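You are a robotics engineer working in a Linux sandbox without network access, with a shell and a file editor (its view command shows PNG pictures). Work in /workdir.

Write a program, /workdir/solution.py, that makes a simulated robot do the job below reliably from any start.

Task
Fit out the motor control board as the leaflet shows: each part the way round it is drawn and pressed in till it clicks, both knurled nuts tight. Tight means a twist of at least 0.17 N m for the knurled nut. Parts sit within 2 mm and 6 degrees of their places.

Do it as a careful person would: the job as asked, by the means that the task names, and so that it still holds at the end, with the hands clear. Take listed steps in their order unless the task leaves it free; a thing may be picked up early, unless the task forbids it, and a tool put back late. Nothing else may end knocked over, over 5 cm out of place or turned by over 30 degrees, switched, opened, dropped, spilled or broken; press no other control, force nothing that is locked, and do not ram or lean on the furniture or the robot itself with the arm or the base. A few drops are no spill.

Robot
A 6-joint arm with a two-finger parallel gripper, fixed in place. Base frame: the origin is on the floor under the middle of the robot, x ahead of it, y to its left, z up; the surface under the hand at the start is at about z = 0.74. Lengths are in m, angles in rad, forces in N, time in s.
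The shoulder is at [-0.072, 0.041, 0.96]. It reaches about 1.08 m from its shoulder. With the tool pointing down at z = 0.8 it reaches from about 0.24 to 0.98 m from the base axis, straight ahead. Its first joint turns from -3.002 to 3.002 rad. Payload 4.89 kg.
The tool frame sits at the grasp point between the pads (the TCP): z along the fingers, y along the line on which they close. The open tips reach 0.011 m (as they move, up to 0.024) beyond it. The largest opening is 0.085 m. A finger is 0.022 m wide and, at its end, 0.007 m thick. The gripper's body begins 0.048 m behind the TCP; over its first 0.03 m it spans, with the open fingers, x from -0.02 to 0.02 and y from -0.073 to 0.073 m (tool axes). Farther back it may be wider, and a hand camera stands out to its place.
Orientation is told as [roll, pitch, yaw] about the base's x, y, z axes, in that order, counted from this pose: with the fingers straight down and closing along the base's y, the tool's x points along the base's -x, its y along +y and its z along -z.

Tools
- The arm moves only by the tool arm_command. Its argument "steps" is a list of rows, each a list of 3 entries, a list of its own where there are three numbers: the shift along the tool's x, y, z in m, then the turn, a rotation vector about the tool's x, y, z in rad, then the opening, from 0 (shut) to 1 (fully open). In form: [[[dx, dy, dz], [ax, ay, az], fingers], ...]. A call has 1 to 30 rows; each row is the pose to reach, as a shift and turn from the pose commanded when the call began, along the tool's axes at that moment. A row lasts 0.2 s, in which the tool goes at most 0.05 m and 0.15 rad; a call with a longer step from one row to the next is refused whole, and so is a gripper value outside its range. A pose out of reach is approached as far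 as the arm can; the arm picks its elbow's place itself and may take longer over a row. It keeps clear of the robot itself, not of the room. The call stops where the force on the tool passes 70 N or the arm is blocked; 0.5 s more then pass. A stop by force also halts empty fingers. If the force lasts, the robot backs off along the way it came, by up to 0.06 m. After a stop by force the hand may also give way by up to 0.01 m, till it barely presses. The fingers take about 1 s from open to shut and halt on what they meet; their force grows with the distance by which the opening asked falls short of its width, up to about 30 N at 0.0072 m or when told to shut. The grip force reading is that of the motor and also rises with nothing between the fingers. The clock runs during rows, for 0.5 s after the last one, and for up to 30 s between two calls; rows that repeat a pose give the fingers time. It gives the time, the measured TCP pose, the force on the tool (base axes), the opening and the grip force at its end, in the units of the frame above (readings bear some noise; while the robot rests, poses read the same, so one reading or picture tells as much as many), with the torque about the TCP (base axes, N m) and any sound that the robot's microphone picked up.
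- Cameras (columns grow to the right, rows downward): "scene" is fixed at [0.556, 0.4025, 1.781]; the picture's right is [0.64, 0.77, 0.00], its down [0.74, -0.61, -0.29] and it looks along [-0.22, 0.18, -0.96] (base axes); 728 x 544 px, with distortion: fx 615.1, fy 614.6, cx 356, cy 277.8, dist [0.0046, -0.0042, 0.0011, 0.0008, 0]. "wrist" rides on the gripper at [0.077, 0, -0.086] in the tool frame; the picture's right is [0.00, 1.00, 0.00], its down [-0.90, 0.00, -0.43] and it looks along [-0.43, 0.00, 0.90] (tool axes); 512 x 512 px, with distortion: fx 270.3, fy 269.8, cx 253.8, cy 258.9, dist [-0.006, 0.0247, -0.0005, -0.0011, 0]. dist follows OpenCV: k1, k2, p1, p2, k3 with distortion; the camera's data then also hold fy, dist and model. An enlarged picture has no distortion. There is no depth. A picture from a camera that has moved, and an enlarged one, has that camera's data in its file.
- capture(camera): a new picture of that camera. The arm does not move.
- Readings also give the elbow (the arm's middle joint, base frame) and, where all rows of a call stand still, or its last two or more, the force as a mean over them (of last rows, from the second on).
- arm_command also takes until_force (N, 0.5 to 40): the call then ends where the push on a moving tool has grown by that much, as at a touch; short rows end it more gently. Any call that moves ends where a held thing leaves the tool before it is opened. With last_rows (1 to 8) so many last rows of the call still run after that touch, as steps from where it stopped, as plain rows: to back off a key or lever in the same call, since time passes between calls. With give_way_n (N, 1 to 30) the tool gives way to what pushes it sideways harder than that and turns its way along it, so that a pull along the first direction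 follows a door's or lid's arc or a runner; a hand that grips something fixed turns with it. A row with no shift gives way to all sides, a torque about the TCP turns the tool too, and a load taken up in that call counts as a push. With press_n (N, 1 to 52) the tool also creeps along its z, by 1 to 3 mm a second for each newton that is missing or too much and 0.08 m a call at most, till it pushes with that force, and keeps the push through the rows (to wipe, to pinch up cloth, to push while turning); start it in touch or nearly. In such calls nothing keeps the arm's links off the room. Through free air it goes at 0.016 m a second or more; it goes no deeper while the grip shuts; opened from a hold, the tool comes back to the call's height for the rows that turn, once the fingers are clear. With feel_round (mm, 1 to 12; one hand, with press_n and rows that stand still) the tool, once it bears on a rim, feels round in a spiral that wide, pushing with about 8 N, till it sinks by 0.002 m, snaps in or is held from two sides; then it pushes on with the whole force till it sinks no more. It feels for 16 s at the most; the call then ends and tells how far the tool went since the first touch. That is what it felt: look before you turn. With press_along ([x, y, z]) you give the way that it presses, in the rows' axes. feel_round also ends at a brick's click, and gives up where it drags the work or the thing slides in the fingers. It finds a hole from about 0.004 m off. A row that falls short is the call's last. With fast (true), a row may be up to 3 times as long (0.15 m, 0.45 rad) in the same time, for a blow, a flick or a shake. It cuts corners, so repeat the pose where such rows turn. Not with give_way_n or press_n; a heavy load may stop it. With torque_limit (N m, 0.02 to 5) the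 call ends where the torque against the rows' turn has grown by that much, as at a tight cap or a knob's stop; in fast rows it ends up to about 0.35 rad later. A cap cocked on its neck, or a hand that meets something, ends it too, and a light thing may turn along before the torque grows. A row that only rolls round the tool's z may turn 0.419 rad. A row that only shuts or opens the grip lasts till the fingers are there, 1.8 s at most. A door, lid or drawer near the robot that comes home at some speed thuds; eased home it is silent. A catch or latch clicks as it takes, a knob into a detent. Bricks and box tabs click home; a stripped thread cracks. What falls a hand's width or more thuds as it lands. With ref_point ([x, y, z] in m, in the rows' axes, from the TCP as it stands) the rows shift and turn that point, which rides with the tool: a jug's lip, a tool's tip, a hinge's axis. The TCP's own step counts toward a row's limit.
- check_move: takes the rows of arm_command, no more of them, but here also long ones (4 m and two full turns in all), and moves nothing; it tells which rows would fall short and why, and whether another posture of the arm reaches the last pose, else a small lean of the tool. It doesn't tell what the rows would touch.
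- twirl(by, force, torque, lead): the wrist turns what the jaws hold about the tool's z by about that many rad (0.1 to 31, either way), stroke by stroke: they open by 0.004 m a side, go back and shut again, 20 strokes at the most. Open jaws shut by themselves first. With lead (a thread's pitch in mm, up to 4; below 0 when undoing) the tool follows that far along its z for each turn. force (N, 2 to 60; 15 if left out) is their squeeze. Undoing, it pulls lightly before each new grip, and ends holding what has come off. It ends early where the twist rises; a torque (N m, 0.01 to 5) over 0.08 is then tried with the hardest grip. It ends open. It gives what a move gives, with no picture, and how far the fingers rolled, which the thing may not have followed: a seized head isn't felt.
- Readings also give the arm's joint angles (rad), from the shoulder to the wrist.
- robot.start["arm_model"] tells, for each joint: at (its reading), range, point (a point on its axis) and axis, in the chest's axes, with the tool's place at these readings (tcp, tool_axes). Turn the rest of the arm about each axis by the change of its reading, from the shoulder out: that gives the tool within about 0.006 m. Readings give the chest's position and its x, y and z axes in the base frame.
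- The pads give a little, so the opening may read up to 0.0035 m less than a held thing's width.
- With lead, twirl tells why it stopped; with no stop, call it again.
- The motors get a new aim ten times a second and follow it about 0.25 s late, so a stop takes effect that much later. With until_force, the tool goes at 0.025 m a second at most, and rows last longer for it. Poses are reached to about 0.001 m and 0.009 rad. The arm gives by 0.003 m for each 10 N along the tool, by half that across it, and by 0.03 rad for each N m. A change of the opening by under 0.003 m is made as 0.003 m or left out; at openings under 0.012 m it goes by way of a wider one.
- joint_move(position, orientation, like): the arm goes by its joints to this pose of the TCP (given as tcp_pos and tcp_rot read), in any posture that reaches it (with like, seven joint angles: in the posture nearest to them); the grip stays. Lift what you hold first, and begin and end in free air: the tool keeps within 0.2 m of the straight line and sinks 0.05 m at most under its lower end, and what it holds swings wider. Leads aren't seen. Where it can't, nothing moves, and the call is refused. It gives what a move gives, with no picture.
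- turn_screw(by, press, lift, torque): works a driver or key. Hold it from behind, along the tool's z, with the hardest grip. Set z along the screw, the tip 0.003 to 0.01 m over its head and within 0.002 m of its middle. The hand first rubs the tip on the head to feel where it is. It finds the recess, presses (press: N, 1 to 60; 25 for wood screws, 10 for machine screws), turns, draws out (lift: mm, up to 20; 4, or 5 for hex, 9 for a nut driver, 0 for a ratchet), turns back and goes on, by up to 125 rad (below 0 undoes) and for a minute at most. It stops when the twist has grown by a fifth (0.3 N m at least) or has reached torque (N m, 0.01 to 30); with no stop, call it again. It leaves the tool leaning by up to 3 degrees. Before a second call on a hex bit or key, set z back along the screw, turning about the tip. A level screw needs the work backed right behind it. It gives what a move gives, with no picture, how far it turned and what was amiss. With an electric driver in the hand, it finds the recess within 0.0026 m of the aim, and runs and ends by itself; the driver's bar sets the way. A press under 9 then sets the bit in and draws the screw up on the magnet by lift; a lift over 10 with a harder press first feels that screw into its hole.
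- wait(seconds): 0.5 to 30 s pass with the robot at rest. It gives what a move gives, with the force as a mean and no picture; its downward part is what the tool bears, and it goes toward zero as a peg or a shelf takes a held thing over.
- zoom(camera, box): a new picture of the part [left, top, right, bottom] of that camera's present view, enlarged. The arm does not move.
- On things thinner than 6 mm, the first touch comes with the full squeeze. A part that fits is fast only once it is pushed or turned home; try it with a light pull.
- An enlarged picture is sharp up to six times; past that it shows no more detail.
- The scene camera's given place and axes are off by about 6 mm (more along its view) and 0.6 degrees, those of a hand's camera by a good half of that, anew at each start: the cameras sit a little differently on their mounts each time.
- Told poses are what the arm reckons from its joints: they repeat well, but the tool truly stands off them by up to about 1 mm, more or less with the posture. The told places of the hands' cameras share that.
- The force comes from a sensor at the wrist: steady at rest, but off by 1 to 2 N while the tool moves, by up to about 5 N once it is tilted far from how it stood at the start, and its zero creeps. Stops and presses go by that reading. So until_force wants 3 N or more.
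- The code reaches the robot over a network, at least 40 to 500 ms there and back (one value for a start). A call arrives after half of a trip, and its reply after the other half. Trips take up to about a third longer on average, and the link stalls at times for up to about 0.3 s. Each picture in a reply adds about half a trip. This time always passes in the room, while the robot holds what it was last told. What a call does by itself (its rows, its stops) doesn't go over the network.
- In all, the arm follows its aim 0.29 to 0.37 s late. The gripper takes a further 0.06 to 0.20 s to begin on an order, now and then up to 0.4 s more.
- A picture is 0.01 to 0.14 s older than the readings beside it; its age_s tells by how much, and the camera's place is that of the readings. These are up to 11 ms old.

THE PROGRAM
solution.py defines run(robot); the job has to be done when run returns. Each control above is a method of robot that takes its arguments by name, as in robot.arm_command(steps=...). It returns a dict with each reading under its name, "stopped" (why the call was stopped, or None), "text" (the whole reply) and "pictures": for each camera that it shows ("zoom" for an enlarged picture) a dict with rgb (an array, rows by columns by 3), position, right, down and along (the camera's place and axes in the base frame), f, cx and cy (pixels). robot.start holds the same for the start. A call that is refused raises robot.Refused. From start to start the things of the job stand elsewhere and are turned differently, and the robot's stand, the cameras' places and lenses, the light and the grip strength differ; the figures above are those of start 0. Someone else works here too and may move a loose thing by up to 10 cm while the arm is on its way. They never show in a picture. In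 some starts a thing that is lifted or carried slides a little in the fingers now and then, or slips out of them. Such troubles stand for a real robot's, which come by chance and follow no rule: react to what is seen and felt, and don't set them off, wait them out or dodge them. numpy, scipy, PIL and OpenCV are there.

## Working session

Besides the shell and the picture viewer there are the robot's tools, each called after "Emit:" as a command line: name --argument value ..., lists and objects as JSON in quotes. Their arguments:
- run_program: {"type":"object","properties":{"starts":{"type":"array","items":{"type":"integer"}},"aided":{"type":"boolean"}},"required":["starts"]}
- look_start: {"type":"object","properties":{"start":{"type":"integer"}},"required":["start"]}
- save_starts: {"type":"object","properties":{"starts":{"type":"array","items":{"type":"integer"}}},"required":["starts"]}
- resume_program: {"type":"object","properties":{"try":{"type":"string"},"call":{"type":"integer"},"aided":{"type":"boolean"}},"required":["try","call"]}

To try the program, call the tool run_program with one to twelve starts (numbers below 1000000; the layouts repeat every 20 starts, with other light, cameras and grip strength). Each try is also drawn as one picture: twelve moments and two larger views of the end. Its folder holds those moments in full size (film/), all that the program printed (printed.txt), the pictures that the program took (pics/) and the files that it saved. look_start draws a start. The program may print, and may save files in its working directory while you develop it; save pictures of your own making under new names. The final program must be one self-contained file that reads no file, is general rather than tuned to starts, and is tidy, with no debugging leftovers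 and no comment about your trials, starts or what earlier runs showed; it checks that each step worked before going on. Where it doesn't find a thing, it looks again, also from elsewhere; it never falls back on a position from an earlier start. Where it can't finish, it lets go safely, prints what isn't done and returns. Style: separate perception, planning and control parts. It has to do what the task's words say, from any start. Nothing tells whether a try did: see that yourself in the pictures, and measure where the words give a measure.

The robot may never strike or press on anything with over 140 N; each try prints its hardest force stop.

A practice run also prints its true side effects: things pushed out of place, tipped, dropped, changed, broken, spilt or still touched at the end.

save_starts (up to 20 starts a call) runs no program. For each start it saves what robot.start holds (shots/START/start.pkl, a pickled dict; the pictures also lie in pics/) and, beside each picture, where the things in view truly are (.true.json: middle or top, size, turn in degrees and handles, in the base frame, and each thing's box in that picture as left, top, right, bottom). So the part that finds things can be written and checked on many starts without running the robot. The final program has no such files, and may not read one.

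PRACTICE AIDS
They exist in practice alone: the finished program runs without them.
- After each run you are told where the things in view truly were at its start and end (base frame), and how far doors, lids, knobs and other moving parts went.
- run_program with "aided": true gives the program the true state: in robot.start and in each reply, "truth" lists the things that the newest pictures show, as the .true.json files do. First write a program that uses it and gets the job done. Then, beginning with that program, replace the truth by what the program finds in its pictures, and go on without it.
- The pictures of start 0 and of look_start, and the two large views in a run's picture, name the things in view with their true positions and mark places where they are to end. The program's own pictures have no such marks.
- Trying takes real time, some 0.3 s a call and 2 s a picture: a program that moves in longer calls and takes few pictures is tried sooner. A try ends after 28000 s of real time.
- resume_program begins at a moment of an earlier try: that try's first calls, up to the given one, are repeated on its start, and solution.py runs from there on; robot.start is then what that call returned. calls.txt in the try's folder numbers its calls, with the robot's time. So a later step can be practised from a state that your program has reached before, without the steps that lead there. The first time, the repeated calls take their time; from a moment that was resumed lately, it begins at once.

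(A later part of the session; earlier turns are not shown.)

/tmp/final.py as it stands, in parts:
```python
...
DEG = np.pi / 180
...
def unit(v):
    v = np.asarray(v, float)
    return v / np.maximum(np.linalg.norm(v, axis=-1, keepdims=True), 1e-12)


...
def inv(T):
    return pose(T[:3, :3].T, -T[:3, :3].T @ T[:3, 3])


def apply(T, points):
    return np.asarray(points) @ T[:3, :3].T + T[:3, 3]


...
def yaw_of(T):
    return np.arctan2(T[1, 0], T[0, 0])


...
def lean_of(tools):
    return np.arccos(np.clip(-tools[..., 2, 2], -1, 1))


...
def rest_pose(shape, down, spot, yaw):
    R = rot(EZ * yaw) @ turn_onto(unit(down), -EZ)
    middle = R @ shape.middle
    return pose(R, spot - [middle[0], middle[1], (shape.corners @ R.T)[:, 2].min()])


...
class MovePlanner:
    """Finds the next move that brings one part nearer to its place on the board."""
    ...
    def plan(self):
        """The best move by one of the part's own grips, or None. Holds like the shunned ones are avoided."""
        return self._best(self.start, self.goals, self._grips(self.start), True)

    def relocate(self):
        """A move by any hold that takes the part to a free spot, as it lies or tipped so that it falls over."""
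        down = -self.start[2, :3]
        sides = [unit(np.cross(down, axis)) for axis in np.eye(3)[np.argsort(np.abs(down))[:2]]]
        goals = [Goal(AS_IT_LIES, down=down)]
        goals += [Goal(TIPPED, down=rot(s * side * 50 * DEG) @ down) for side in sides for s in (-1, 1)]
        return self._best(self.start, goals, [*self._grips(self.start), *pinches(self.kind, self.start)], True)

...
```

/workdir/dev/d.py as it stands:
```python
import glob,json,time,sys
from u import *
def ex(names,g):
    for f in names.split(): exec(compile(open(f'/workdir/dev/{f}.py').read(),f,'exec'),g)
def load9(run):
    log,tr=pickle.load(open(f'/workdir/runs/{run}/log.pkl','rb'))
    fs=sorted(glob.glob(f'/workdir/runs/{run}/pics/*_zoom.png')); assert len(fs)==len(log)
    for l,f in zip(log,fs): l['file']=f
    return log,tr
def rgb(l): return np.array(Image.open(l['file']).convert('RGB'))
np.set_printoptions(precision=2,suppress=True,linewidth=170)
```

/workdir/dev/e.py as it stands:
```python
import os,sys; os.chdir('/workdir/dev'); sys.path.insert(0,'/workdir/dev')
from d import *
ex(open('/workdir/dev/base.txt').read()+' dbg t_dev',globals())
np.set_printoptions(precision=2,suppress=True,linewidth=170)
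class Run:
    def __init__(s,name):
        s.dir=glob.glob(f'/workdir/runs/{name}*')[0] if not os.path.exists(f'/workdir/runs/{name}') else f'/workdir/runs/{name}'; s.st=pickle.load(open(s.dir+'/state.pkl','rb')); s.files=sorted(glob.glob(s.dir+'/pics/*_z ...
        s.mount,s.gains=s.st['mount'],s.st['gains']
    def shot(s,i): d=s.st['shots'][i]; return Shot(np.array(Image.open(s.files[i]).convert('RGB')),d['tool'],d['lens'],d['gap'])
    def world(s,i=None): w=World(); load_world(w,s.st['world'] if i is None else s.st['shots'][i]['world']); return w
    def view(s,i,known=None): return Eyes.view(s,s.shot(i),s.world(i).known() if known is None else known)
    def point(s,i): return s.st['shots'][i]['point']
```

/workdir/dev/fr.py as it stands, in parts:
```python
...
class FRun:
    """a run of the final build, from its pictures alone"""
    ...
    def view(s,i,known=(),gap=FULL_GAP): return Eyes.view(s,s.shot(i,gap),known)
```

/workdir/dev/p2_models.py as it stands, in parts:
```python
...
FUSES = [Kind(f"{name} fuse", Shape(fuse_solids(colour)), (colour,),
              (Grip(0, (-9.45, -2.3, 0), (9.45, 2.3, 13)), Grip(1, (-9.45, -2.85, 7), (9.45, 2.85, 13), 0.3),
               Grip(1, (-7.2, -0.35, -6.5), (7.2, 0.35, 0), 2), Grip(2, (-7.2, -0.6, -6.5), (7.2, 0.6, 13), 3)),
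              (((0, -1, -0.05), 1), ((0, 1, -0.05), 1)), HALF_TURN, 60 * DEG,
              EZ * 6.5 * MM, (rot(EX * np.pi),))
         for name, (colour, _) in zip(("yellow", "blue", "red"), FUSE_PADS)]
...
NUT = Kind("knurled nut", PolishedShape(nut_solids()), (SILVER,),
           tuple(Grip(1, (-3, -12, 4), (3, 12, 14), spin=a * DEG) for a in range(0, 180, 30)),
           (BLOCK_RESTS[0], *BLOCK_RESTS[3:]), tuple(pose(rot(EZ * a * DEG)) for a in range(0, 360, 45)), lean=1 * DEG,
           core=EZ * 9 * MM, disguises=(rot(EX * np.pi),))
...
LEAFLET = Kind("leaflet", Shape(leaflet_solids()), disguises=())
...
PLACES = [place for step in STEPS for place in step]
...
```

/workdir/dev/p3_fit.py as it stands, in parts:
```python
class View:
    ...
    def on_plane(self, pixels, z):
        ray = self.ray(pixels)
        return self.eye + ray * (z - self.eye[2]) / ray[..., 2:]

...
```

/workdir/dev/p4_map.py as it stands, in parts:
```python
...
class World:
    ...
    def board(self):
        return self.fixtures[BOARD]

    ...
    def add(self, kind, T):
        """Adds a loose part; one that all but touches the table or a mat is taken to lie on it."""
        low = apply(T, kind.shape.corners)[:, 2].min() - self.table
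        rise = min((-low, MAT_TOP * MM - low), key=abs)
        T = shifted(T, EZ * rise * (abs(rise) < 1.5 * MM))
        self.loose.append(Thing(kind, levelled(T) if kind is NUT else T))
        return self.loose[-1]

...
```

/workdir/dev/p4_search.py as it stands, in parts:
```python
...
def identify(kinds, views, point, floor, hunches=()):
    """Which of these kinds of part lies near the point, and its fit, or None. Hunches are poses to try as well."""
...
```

View /tmp/a.png

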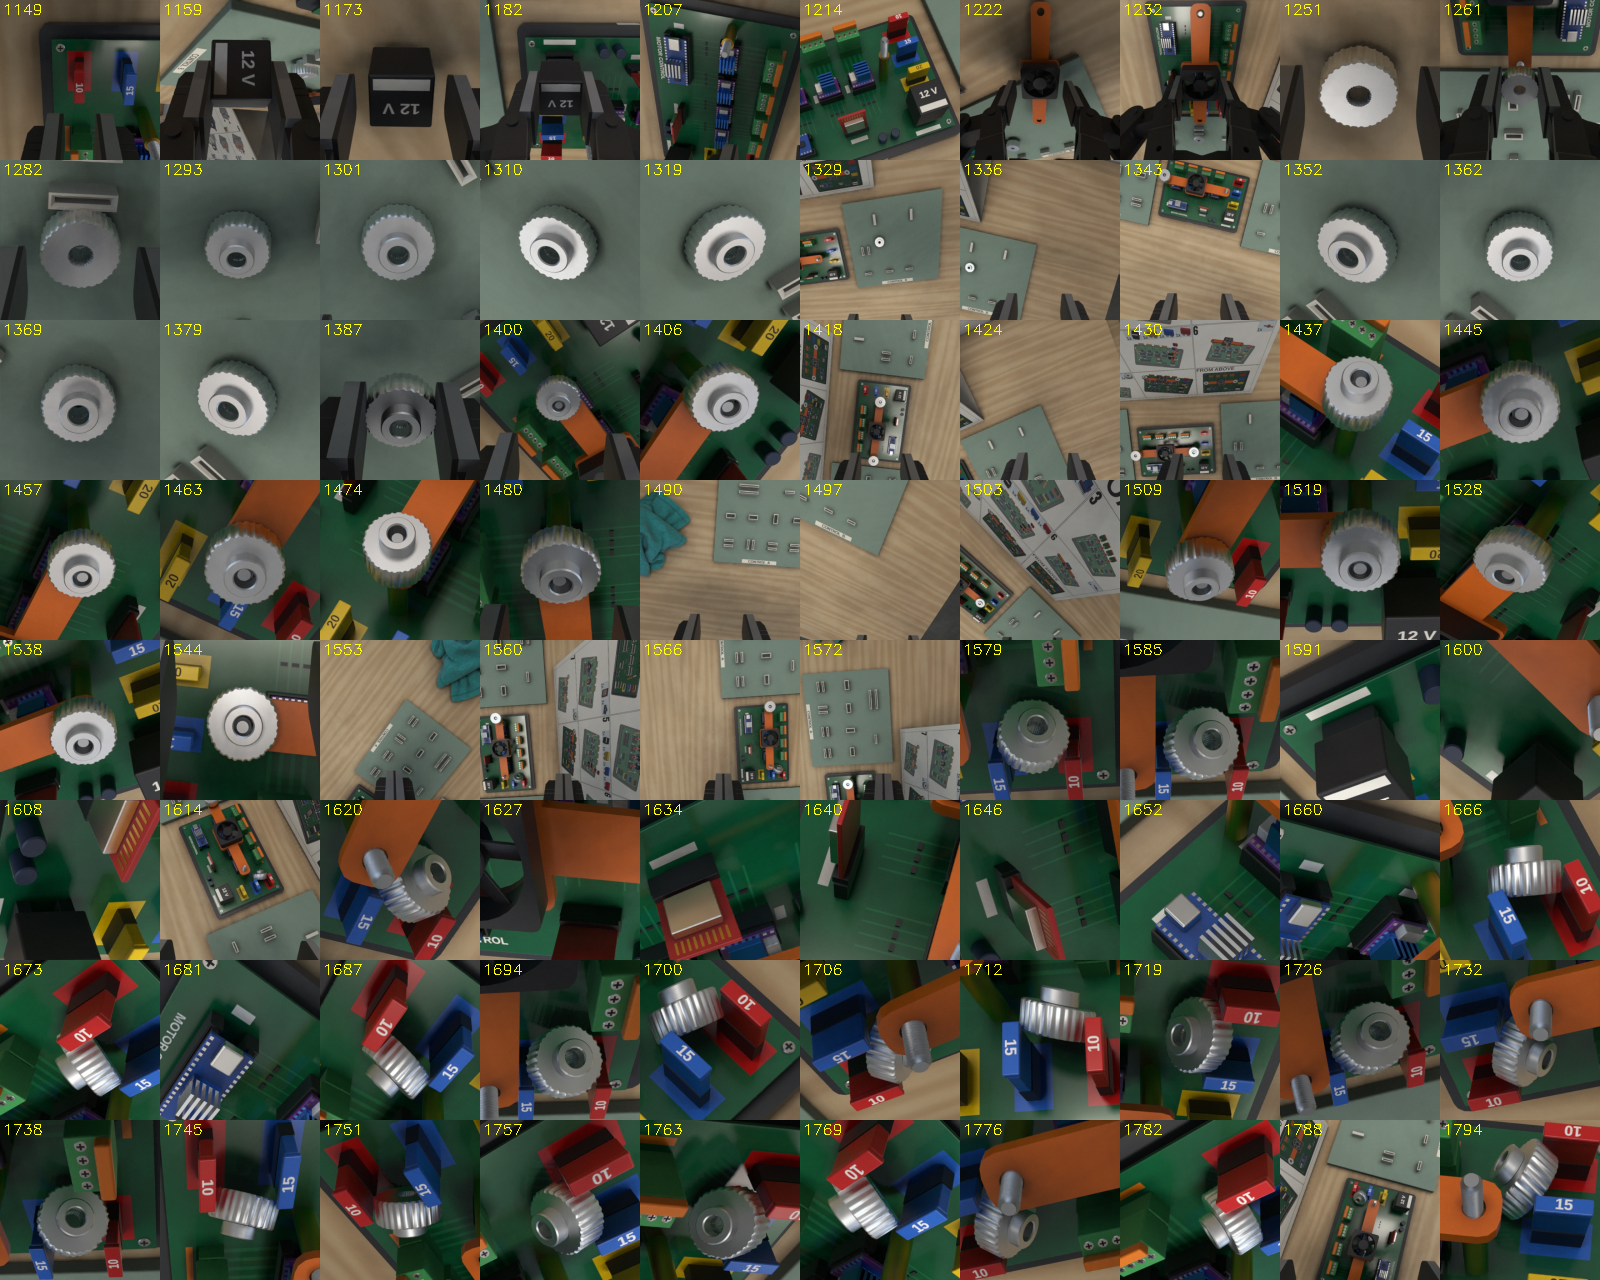

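View /tmp/b.png

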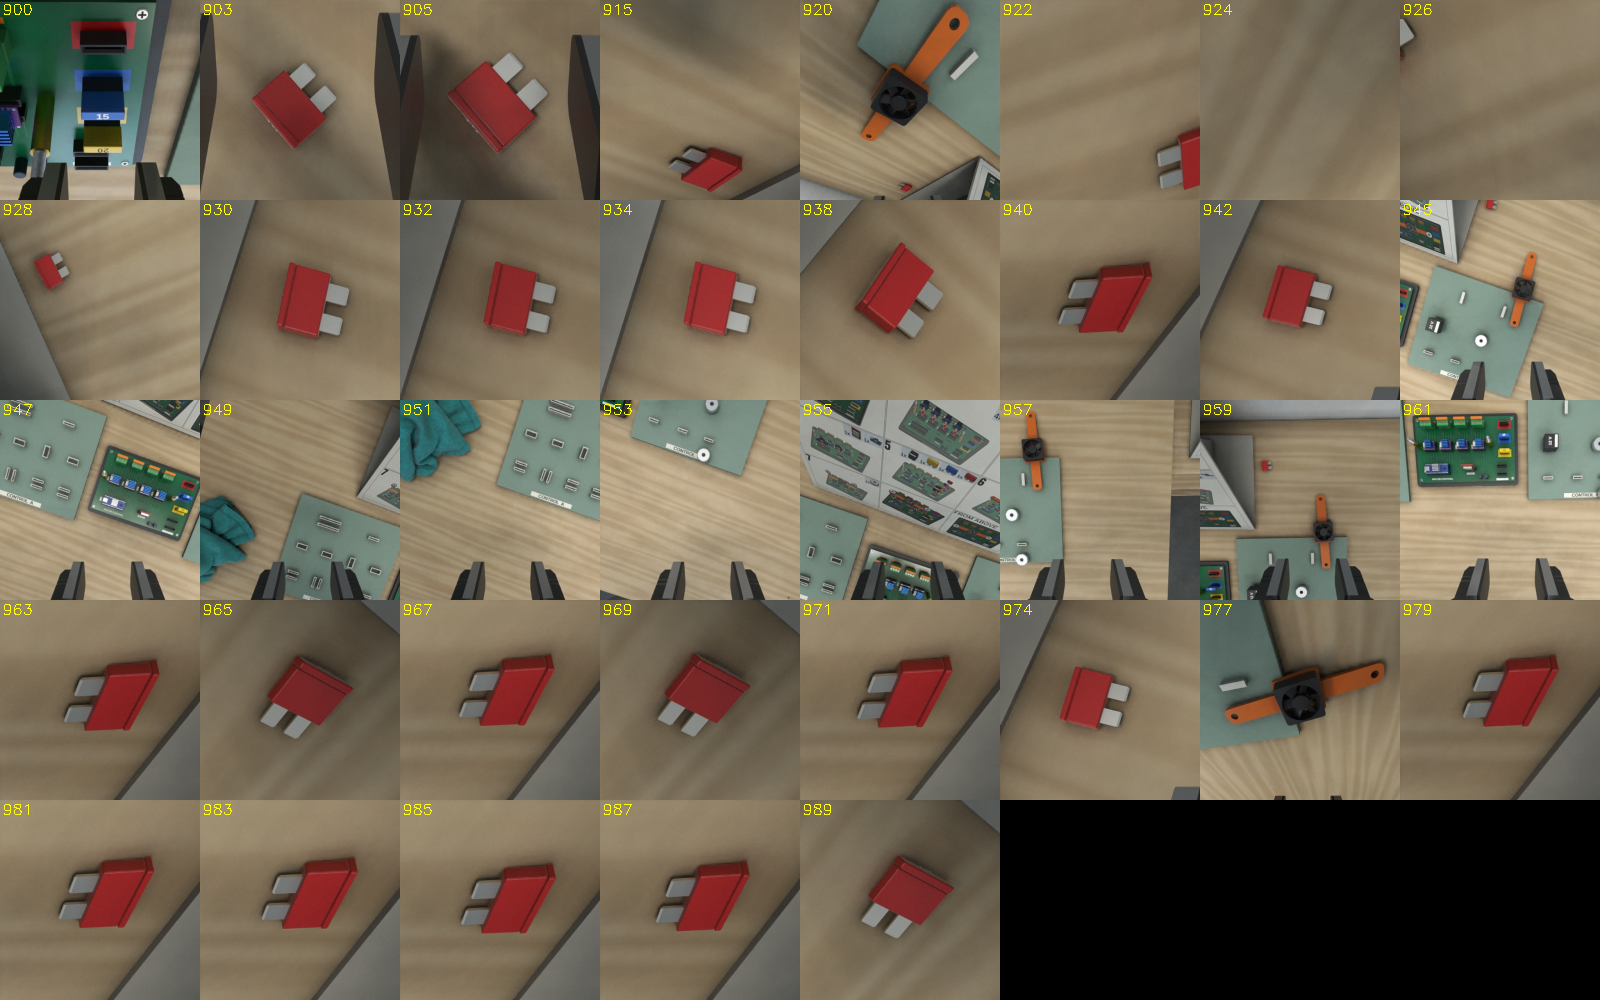

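```bash
cd /workdir/dev; sed -n 120,185p p4_search.py; grep -n "def merit" -A8 p*.py | cut -d- -f3-; grep -n "def lookalikes" -A12 p*.py | cut -d- -f3-; grep -n "def judge" -A12 p*.py | cut -d- -f3-;  grep -n "class PolishedShape" -A25 p*.py | cut -d- -f3-; sed -n 1,17p p4_map.py
cat > t_n126.py <<'E'
exec(open('/workdir/dev/fr.py').read())
r=FRun('038_start126',0.638,0.435,-90); table=r.board[2,3]
ids=[i for i in r.ids if 1288<=i<=1392]
def aim(i):
    v=r.view(i); return v.on_plane(v.centre,table+.018)
print([(i,np.round(aim(i)[:2]*1e3).astype(int).tolist()) for i in ids])
near=[i for i in ids if np.linalg.norm(aim(i)-aim(1310))<.012]; pt=np.mean([aim(i) for i in near],0)
for k in range(0,len(near)-2,2):
    print('--',near[k:k+3]); f=identify([NUT],[r.view(i) for i in near[k:k+3]],pt,table)
    print('=>',f and fmt(f[1]))
E
OMP_NUM_THREADS=1 timeout 100 python3 t_n126.py 2>&1 | cut -c1-900 | tail -60
```

```text
    return [pose(R, apply(T, kind.shape.middle) - R @ kind.shape.middle) for R in turns]


def identify(kinds, views, point, floor, hunches=()):
    """Which of these kinds of part lies near the point, and its fit, or None. Hunches are poses to try as well."""
    rough = [(*templates(kind).candidates(views, point, min(0.9 * kind.shape.radius, 22 * MM), 12), kind)
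             for kind in kinds]
    rough.sort(key=lambda row: -row[0])
    found = [(kind, best_pose(kind, [*poses, *hunches, *on_edge(kind, poses[0])], views, floor))
             for score, poses, kind in rough[:3] if score >= min(0.55 * rough[0][0], rough[0][0])]
    found = [(kind, fit) for kind, fit in found if convincing(fit)]
    return max(found, key=lambda r: r[1].colour * r[1].shown * r[0].shape.area * r[1].edges ** 2, default=None)


def levelled(T):
    """The pose of a round part, spun about its axis so that its y axis is level."""
    return T @ pose(rot(EZ * np.arctan2(T[2, 1], T[2, 0])))
p4_held.py:9:def merit(fit):
    return fit.score + 4 * fit.edges


def fit_lying(kind, T, view):
    """The fit of a part that should lie at T, and whether it looks more as if it lay another way round."""
    information = stiffness(np.array([1.5, 1.5, 0.4]) * MM, [0.008, 0.008, 0.04])
    fit = judge(kind, T, view, (4, 2.5, 1.5, 1), information)
    others = [judge(kind, other, view, (2.5, 1.5, 1), information) for other in lookalikes(kind, fit.T)[:7]]
p4_search.py:84:def lookalikes(kind, T):
    """The poses that put the part's body in the same place another way round."""
    return [T @ pose(R, kind.core - R @ kind.core) for R in kind.disguises]


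def best_pose(kind, poses, views, floor):
    """The best fit that these rough poses of a part lead to, none of it under the floor."""
    def best(fits, count):
        kept = []
        for fit in sorted(fits, key=lambda fit: sunk(fit) / (3 * MM) - fit.score):
            if not any(angle_between(fit.T @ twin, other.T) < 8 * DEG for other in kept for twin in kind.twins):
                kept.append(fit)
        return kept[:count]
p4_held.py:3:def judge(kind, T, view, steps, information):
    """The fit of a part in one close view, starting from a pose that is known that well."""
    pixels = np.array(steps) * grain(kind)
    return appraise(kind.shape, refine(kind.shape, T, [view], pixels, (T, information), 1e-6), [view], pixels[-1])


def merit(fit):
    return fit.score + 4 * fit.edges


def fit_lying(kind, T, view):
    """The fit of a part that should lie at T, and whether it looks more as if it lay another way round."""
    information = stiffness(np.array([1.5, 1.5, 0.4]) * MM, [0.008, 0.008, 0.04])
p1_shapes.py:99:class PolishedShape(Shape):
    """A shape that is bright where it faces up, and elsewhere mirrors the table."""

    def look(self, T):
        return np.where(self.normal @ T[2, :3] > 0.45, SILVER, MIRROR)

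    def clarity(self, T):
        return 1.0 if abs(T[2, 2]) > 0.3 else 0.8


@dataclass(eq=False)
class Thing:
    kind: Kind
    T: np.ndarray
    doubt: float = 0.0

    @property
    def middle(self):
        return apply(self.T, self.kind.shape.middle)

    def boxes(self):
        boxes = leaflet_boxes() if self.kind is LEAFLET else Boxes.of(self.kind.shape.boxes)
        return Boxes(boxes.centre, boxes.axes, boxes.half + self.doubt).at(self.T)


[(1291, [729, 275]), (1293, [685, 248]), (1296, [684, 154]), (1298, [731, 249]), (1301, [660, 227]), (1306, [689, 227]), (1308, [756, 187]), (1310, [707, 147]), (1312, [665, 226]), (1317, [688, 238]), (1319, [763, 223]), (1321, [736, 167]), (1324, [669, 230]), (1329, [509, 255]), (1331, [593, 621]), (1333, [439, 775]), (1336, [682, 54]), (1338, [378, 21]), (1341, [681, 430]), (1343, [442, 408]), (1345, [695, 678]), (1348, [632, 229]), (1352, [565, 188]), (1355, [610, 145]), (1357, [665, 228]), (1362, [648, 252]), (1364, [596, 317]), (1367, [572, 258]), (1369, [657, 227]), (1374, [652, 201]), (1376, [602, 140]), (1379, [568, 197]), (1381, [661, 224]), (1383, [646, 207]), (1387, [655, 219]), (1389, [641, 404]), (1392, [645, 386])]
```

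```bash
cd /workdir/dev; cat > t_f129.py <<'E'
exec(open('/workdir/dev/e.py').read())
r=Run('037_start29'); w=r.world(); w.spots=r.st['spots']; w.loose=[]
for n in (12,14,15,16): w.seated.pop(n,None)
L=w.fixtures[LEAFLET]; k=FUSES[2]
print('leaflet',L.T[:3,3],yaw_of(L.T)/DEG,L.doubt,'fuse in it',apply(inv(L.T),[.971,.387,.742])*1e3)
d=unit([0,1,-.05]); T=rest_pose(k.shape,d,np.array([.971,.387,w.table]),0); T=rest_pose(k.shape,d,np.array([.971,.387,w.table]),-130*DEG-yaw_of(T))
t=w.add(k,T)
for doubt in (L.doubt,.004,0,-.005):
    L.doubt=doubt; t0=time.time(); m=MovePlanner(w,t,PLACES[12][1]).plan(); m2=m or MovePlanner(w,t,PLACES[12][1]).relocate()
    print(doubt,bool(m),m2 and (m2.cost,m2.goal.turns_left,lean_of(t.T@m2.hold)/DEG),time.time()-t0,flush=True)
E
OMP_NUM_THREADS=1 timeout 60 python3 t_f129.py
```

```text
leaflet [0.71 0.47 0.74] -46.611193393189765 0.008 fuse in it [236.94 133.23   1.3 ]
0.008 False None 4.655569076538086
0.004 False (np.float64(49.320572275823096), 3, np.float64(55.00000000000004)) 4.3249592781066895
0 False (np.float64(37.681225277388116), 3, np.float64(55.00000000000004)) 2.7434256076812744
-0.005 False (np.float64(35.42732775594574), 3, np.float64(55.00000000000004)) 2.350625514984131
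```

```bash
cd /workdir/dev; ls; wc -l p*.py; cat pa_job.py
```

```text
base.txt
board.pkl
board2.pkl
boot0.pkl
boot1.pkl
cal.pkl
d.py
dbg.py
e.py
embed.py
embedded.pkl
endv.py
epi.pkl
fake.py
final.py
final_v1.py
final_v2.py
final_v3.py
fr.py
he.pkl
lab.pkl
mk.sh
mk84.py
nv.py
old1
old2
old3
old4
old5
p0_head.py
p1_shapes.py
p2_models.py
p3_colour.py
p3_fit.py
p4_cal.py
p4_held.py
p4_map.py
p4_search.py
p5_space.py
p6_grasp.py
p6_old.txt
p7_arm.py
p8_survey.py
p9_hand.py
pa_job.py
pal.pkl
parts.pkl
pb_run.py
pics.py
short.sed
st.py
st2.py
t_board.py
t_board2.py
t_body.py
t_boot.py
t_c84.py
t_cal.py
t_carry.py
t_carry2.py
t_carry3.py
t_col.py
t_colour0.py
t_dev.py
t_epi.py
t_epi2.py
t_epi3.py
t_f.py
t_f129.py
t_f2.py
t_far.py
t_he.py
t_hold.py
t_holder.py
t_lab.py
t_leaf.py
t_leaf0.py
t_m.py
t_m2.py
t_map.py
t_mc.py
t_n126.py
t_pal.py
t_parts.py
t_pinch.py
t_plan.py
t_plan2.py
t_sc.py
t_search.py
t_slide.py
t_tune.py
t_why.py
t_world.py
u.py
x1.py
x2.py
x3.py
x4.py
x5.py
x6.py
x7.py
x8.py
x9.py
x_base.py
xa.py
xb.py
xf.py
xn.py
xr.py
xs.py
    83 p0_head.py
   106 p1_shapes.py
   258 p2_models.py
    75 p3_colour.py
   270 p3_fit.py
    42 p4_cal.py
   107 p4_held.py
   189 p4_map.py
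   136 p4_search.py
   317 p5_space.py
   286 p6_grasp.py
   201 p7_arm.py
   207 p8_survey.py
   338 p9_hand.py
   143 pa_job.py
    12 pb_run.py
     8 pics.py
  2778 total


class Job:
    """Works through the leaflet's steps, and sets things right where a move goes wrong."""
    MOVES = 20

    def __init__(self, robot):
        self.world, self.arm = World(), Arm(robot)
        self.eyes = Eyes(robot, self.arm, self.world)
        self.survey = Survey(self.arm, self.eyes, self.world)
        self.hand = Hand(self.arm, self.eyes, self.world)
        self.fitter = Fitter(self.arm, self.eyes, self.world, self.hand)
        self.shunned = []

    def look_round(self):
        self.survey.find_fixtures()
        self.survey.find_parts(PART_KINDS, (0.16, 0.16))
        self.world.spots = self.survey.free_spots()

    def fit_parts(self):
        first = 0
        for step in STEPS:
            numbers, first = range(first, first + len(step)), first + len(step)
            for number in (*numbers, *numbers):
                self._fill(number)
            if step[-1][0] in (RELAY, NUT):
                self._review()
            if len(self.world.seated) < first:
                return

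    def _review(self):
        """Sets right any part that has been knocked since it went in: by pressing it, or else by fitting it anew."""
        world = self.world
        amiss = self.survey.review_board()
        for number, T in amiss.items():
            kind, place = PLACES[number][0], world.seated.pop(number)
            print(f"The {kind.name} is no longer home.")
            with suppress(*MISHAPS):
                self.fitter.press_again(kind, place, T)
            world.seated[number] = place
        for number, T in self.survey.review_board().items() if amiss else ():
            del world.seated[number]
            world.add(PLACES[number][0], T).doubt = 2 * MM
            self._fill(number)

    def _fill(self, number):
        """Moves a part, time and again, till it is in the place of this number."""
        self.shunned, troubles = [], 0
        for _ in range(self.MOVES):
            if number in self.world.seated:
                return
            try:
                self._move(number)
            except MISHAPS as trouble:
                print(f"Trouble with the {PLACES[number][0].name}: {trouble}.")
                note('TROUBLE', last_error())
                troubles, point = troubles + 1, self.arm.tool[:3, 3]
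                if troubles % 4 == 0:
                    self.world.board.doubt = 1 * MM
                with suppress(*MISHAPS):
                    self._recover()
                    if troubles % 4 == 2:
                        self.survey.check_round(point)

    def _move(self, number):
        world, (kind, place) = self.world, PLACES[number]
        if self.hand.kind:
            self._recover()
        for thing in [thing for thing in world.loose if thing.doubt and thing.kind is kind]:
            self.survey.look_again(thing)
        if not any(thing.kind is kind for thing in world.loose):
            self.survey.find_parts([kind], (0.16, 0.3, 0.16, 0.4))
        if not any(thing.kind is kind for thing in world.loose):
            raise Stuck(f"no {kind.name} is to be found")
        thing, move = self._choose(kind, place)
        note('====', number, thing.kind.name, 'lean %.0f %.0f' % tuple(np.sign(a[2, 0]) * lean_of(a) / DEG for a in (thing.T @ move.hold, move.goal.T @ move.hold)), 'left', move.goal.turns_left, bool(move.goal.fixture), move.width * 1e3, move.opening * 1e3, move.cost)
        self.shunned.append(thing.T @ move.hold)
        self.hand.take(thing, move)
        if move.goal.fixture is None:
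            self.hand.set_down(move.goal, blind=move.goal.turns_left >= AS_IT_LIES)
        elif move.goal.fixture is world.board:
            world.seated[number] = self.fitter.fit(move.goal)
        else:
            world.add(kind, move.goal.fixture.T @ self.fitter.fit(move.goal))

    def _choose(self, kind, place):
        """The best next move: of a part of this kind if there is one, or else of what is in its way."""
        world = self.world
        parts = [thing for thing in world.loose if thing.kind is kind]
        others = [thing for thing in world.loose if thing.kind is not kind]
        on_board = [thing for thing in others
                    if np.all(np.abs(apply(inv(world.board.T), thing.middle)) < BOARD.shape.high)]
        beside = [thing for thing in others if any(np.linalg.norm(thing.middle - part.middle) < 0.08 for part in parts)]
        for things, way in ((parts, MovePlanner.plan), (on_board, MovePlanner.relocate),
                            (parts, MovePlanner.relocate), (beside, MovePlanner.relocate)):
            moves = [(thing, way(MovePlanner(world, thing, place, self.shunned))) for thing in things]
            moves = [(thing, move) for thing, move in moves if move]
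            if moves:
                return min(moves, key=lambda row: row[1].cost)
        for thing in parts:
            thing.doubt = 2 * MM
        raise Trouble(f"there is no way to take the {kind.name}")

    def _recover(self):
        """Gets the hand free and empty, and finds again what may have moved."""
        arm, hand, world = self.arm, self.hand, self.world
        kind, point = hand.kind, arm.tool[:3, 3]
        if kind and not hand.holding():
            hand.forget()
        self._rise()
        if world.board.doubt:
            self.survey.find_fixtures_again()
        if hand.kind:
            goal = MovePlanner(world, Thing(kind, hand.part), np.eye(4)).put_away(inv(hand.held), hand.width)
            if goal is None:
                raise Trouble("there is no free spot")
            hand.set_down(goal, blind=True)
        elif kind:
            arm.set_gap(FULL_GAP)
            self.survey.find_near(point, kind)

    def _rise(self):
        """Lifts the hand clear of the board's tallest parts."""
        arm = self.arm
        lack = self.world.table + (POST_TOP + 12) * MM - arm.boxes().at(arm.tool).lowest()
        if lack > 0:
            arm.shift(lack * EZ, 5 * MM, until_force=20)

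    def withdraw(self):
        """Puts down whatever is still in the hand, and takes the hand away from the work."""
        arm = self.arm
        arm.deadline = np.inf
        for _ in range(3):
            if self.hand.kind:
                with suppress(*MISHAPS):
                    self._recover()
        with suppress(Trouble):
            self._rise()
            inward = unit((SHOULDER_POINT - arm.tool[:3, 3]) * [1, 1, 0])
            arm.travel(Space(self.world), shifted(arm.tool, 0.08 * (inward + EZ)))

    def undone(self):
        return [kind.name for number, (kind, _) in enumerate(PLACES) if number not in self.world.seated]
```

```bash
cd /workdir/dev; cat t_n126.py; cat t_f129.py; cat p4_search.py
```

```text
exec(open('/workdir/dev/fr.py').read())
r=FRun('038_start126',0.638,0.435,-90); table=r.board[2,3]
ids=[i for i in r.ids if 1288<=i<=1392]
def aim(i):
    v=r.view(i); return v.on_plane(v.centre,table+.018)
print([(i,np.round(aim(i)[:2]*1e3).astype(int).tolist()) for i in ids])
near=[i for i in ids if np.linalg.norm(aim(i)-aim(1310))<.012]; pt=np.mean([aim(i) for i in near],0)
for k in range(0,len(near)-2,2):
    print('--',near[k:k+3]); f=identify([NUT],[r.view(i) for i in near[k:k+3]],pt,table)
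    print('=>',f and fmt(f[1]))
exec(open('/workdir/dev/e.py').read())
r=Run('037_start29'); w=r.world(); w.spots=r.st['spots']; w.loose=[]
for n in (12,14,15,16): w.seated.pop(n,None)
L=w.fixtures[LEAFLET]; k=FUSES[2]
print('leaflet',L.T[:3,3],yaw_of(L.T)/DEG,L.doubt,'fuse in it',apply(inv(L.T),[.971,.387,.742])*1e3)
d=unit([0,1,-.05]); T=rest_pose(k.shape,d,np.array([.971,.387,w.table]),0); T=rest_pose(k.shape,d,np.array([.971,.387,w.table]),-130*DEG-yaw_of(T))
t=w.add(k,T)
for doubt in (L.doubt,.004,0,-.005):
    L.doubt=doubt; t0=time.time(); m=MovePlanner(w,t,PLACES[12][1]).plan(); m2=m or MovePlanner(w,t,PLACES[12][1]).relocate()
    print(doubt,bool(m),m2 and (m2.cost,m2.goal.turns_left,lean_of(t.T@m2.hold)/DEG),time.time()-t0,flush=True)


class Templates:
    """A shape drawn small from all sides, as one layer for each of its materials."""
    SIZE, SIDES, SPINS = 28, 260, 30

    def __init__(self, shape):
        self.shape, self.materials = shape, np.unique(shape.material)
        self.pixel = 2 * shape.radius / self.SIZE
        k = np.arange(self.SIDES) + 0.5
        z, around = 1 - 2 * k / self.SIDES, k * np.pi * (3 - np.sqrt(5))
        self.sights = np.c_[np.sqrt(1 - z * z) * np.cos(around), np.sqrt(1 - z * z) * np.sin(around), z]
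        self.turns = np.array([turn_onto(sight, EZ) for sight in self.sights])
        self.spins = np.array([rot(EZ * a) for a in np.arange(self.SPINS) * 2 * np.pi / self.SPINS])
        n, distance, layers = 4 * self.SIZE, 0.2, []
        view = View(np.zeros((n, n, 3)), np.eye(4), 4 * distance / self.pixel, n / 2 - 0.5, n / 2 - 0.5)
        for R in self.turns:
            ids = render(shape, pose(R, distance * EZ - R @ shape.middle), view)
            fine = (ids >= 0)[..., None] & (shape.material[ids][..., None] == self.materials)
            layers.append(fine.reshape(self.SIZE, 4, self.SIZE, 4, -1).mean((1, 3)).transpose(2, 0, 1).ravel())
        u, strength, self.basis = np.linalg.svd(np.array(layers, np.float32), full_matrices=False)
        self.basis, self.mix = self.basis[:90].T.copy(), (u * strength)[:, :90].T.copy()

    def match(self, view, point, reach):
        """For each spin and side the best score near the point and its shift; also the axes of the sight."""
        crop = view.around(point, 1.2 * self.shape.radius + reach, self.pixel / 3)
        hidden = crop.backdrop[0] * (crop.to_camera(point)[2] - self.shape.radius) > 1
        layers = [cv2.blur(crop.evidence(m) * ~hidden, (3, 3)) for m in self.materials]
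        axes = turn_onto(view.camera[:3, 2], unit(point - view.eye)) @ view.camera[:3, :3]
        margin = int(np.ceil(reach / self.pixel))
        grid, shifts = (np.stack([*np.meshgrid(g, g), np.zeros((len(g), len(g)))], -1) * self.pixel for g in (
            np.arange(self.SIZE + 2 * margin) - margin - self.SIZE / 2 + 0.5, np.arange(-margin, margin + 1)))
        near = np.linalg.norm(shifts, axis=2) <= reach + self.pixel / 2
        scores, offsets = [], []
        for R in axes @ self.spins:
            uv = crop.project(point + grid @ R.T).astype(np.float32)
            patch = np.stack([cv2.remap(layer, uv[..., 0], uv[..., 1], cv2.INTER_LINEAR) for layer in layers], -1)
            windows = np.lib.stride_tricks.sliding_window_view(patch, (self.SIZE, self.SIZE), (0, 1))[near]
            table = windows.reshape(len(windows), -1) @ self.basis @ self.mix
            scores.append(table.max(0))
            offsets.append(shifts[near][table.argmax(0)] @ R.T)
        return np.array(scores), np.array(offsets), axes

    def candidates(self, views, point, reach, count):
        """The best score near a point, and the poses there that go best with all the views."""
        matches = [self.match(view, point, reach) for view in views]
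        turns = (matches[0][2] @ self.spins[:, None] @ self.turns).reshape(-1, 3, 3)
        total, normal, pull = 0, 0.02 * np.eye(3), 0
        picked = []
        for scores, offsets, axes in matches:
            local = axes.T @ turns
            side = np.argmax(local[:, 2] @ self.sights.T, 1)
            rest = local @ self.turns[side].transpose(0, 2, 1)
            spin = np.round(np.arctan2(rest[:, 1, 0], rest[:, 0, 0]) * self.SPINS / 2 / np.pi).astype(int) % self.SPINS
            total, pull = total + scores[spin, side], pull + offsets[spin, side]
            normal = normal + np.eye(3) - np.outer(axes[:, 2], axes[:, 2])
            picked.append((offsets[spin, side], axes[:, :2]))
        shift = pull @ np.linalg.inv(normal)
        misfit = sum(np.linalg.norm((offset - shift) @ across, axis=1) for offset, across in picked) / len(views)
        total = total - np.abs(total) * 0.04 * np.maximum(misfit / self.pixel - 1, 0)
        best, poses = total.max() * self.pixel ** 2, []
        for _ in range(count):
            k = total.argmax()
            poses.append(pose(turns[k], point + shift[k] - turns[k] @ self.shape.middle))
            total[np.sum(turns * turns[k], (1, 2)) > 1 + 2 * np.cos(32 * DEG)] = -np.inf
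        return best, poses


@cache
def templates(kind):
    return Templates(kind.shape)


def grain(kind):
    """The size of the finest pixel at which a kind of part is looked at."""
    return max(0.15 * MM, kind.shape.radius / 200)


def polish(kind, T, views, steps, prior=None, slips=None):
    pixels = np.array(steps) * grain(kind)
    return appraise(kind.shape, refine(kind.shape, T, views, pixels, prior, 0.5 * MM, slips), views, pixels[-1])


def lookalikes(kind, T):
    """The poses that put the part's body in the same place another way round."""
    return [T @ pose(R, kind.core - R @ kind.core) for R in kind.disguises]


def best_pose(kind, poses, views, floor):
    """The best fit that these rough poses of a part lead to, none of it under the floor."""
    def best(fits, count):
        kept = []
        for fit in sorted(fits, key=lambda fit: sunk(fit) / (3 * MM) - fit.score):
            if not any(angle_between(fit.T @ twin, other.T) < 8 * DEG for other in kept for twin in kind.twins):
                kept.append(fit)
        return kept[:count]

    def sunk(fit):
        return max(floor - 1.5 * MM - apply(fit.T, kind.shape.corners)[:, 2].min(), 0)

    fits = [polish(kind, T, views, (5, 3.5, 2.5)) for T in poses]
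    fits = [polish(kind, fit.T, views, (2.5, 2.5), slips=fit.slips) for fit in best(fits, 4)]
    fits += [polish(kind, T, views, (3.5, 2.5)) for T in lookalikes(kind, best(fits, 1)[0].T)]
    return best([polish(kind, fit.T, views, (2, 1.4, 1), slips=fit.slips) for fit in best(fits, 3)], 1)[0]


def convincing(fit):
    return fit.edges > 0.6 and fit.colour > 0.6 and fit.shown > 0.15


def strange_area(view, point, radius=20 * MM):
    """How much of what a view shows round a point is not the backdrop."""
    crop = view.around(point, radius, 0.5 * MM)
    return np.sum(ANY_COLOUR[crop.cells] > crop.background) * (crop.to_camera(point)[2] / crop.f) ** 2


def on_edge(kind, T):
    """Poses of a nut that stands on its rim near T; its templates only know how it looks when it lies flat."""
    turns = [rot(EZ * a * DEG) @ rot(EY * np.pi / 2) for a in range(0, 360, 30) if kind is NUT]
    return [pose(R, apply(T, kind.shape.middle) - R @ kind.shape.middle) for R in turns]


def identify(kinds, views, point, floor, hunches=()):
    """Which of these kinds of part lies near the point, and its fit, or None. Hunches are poses to try as well."""
    rough = [(*templates(kind).candidates(views, point, min(0.9 * kind.shape.radius, 22 * MM), 12), kind)
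             for kind in kinds]
    rough.sort(key=lambda row: -row[0])
    found = [(kind, best_pose(kind, [*poses, *hunches, *on_edge(kind, poses[0])], views, floor))
             for score, poses, kind in rough[:3] if score >= min(0.55 * rough[0][0], rough[0][0])]
    found = [(kind, fit) for kind, fit in found if convincing(fit)]
    return max(found, key=lambda r: r[1].colour * r[1].shown * r[0].shape.area * r[1].edges ** 2, default=None)


def levelled(T):
    """The pose of a round part, spun about its axis so that its y axis is level."""
    return T @ pose(rot(EZ * np.arctan2(T[2, 1], T[2, 0])))
```

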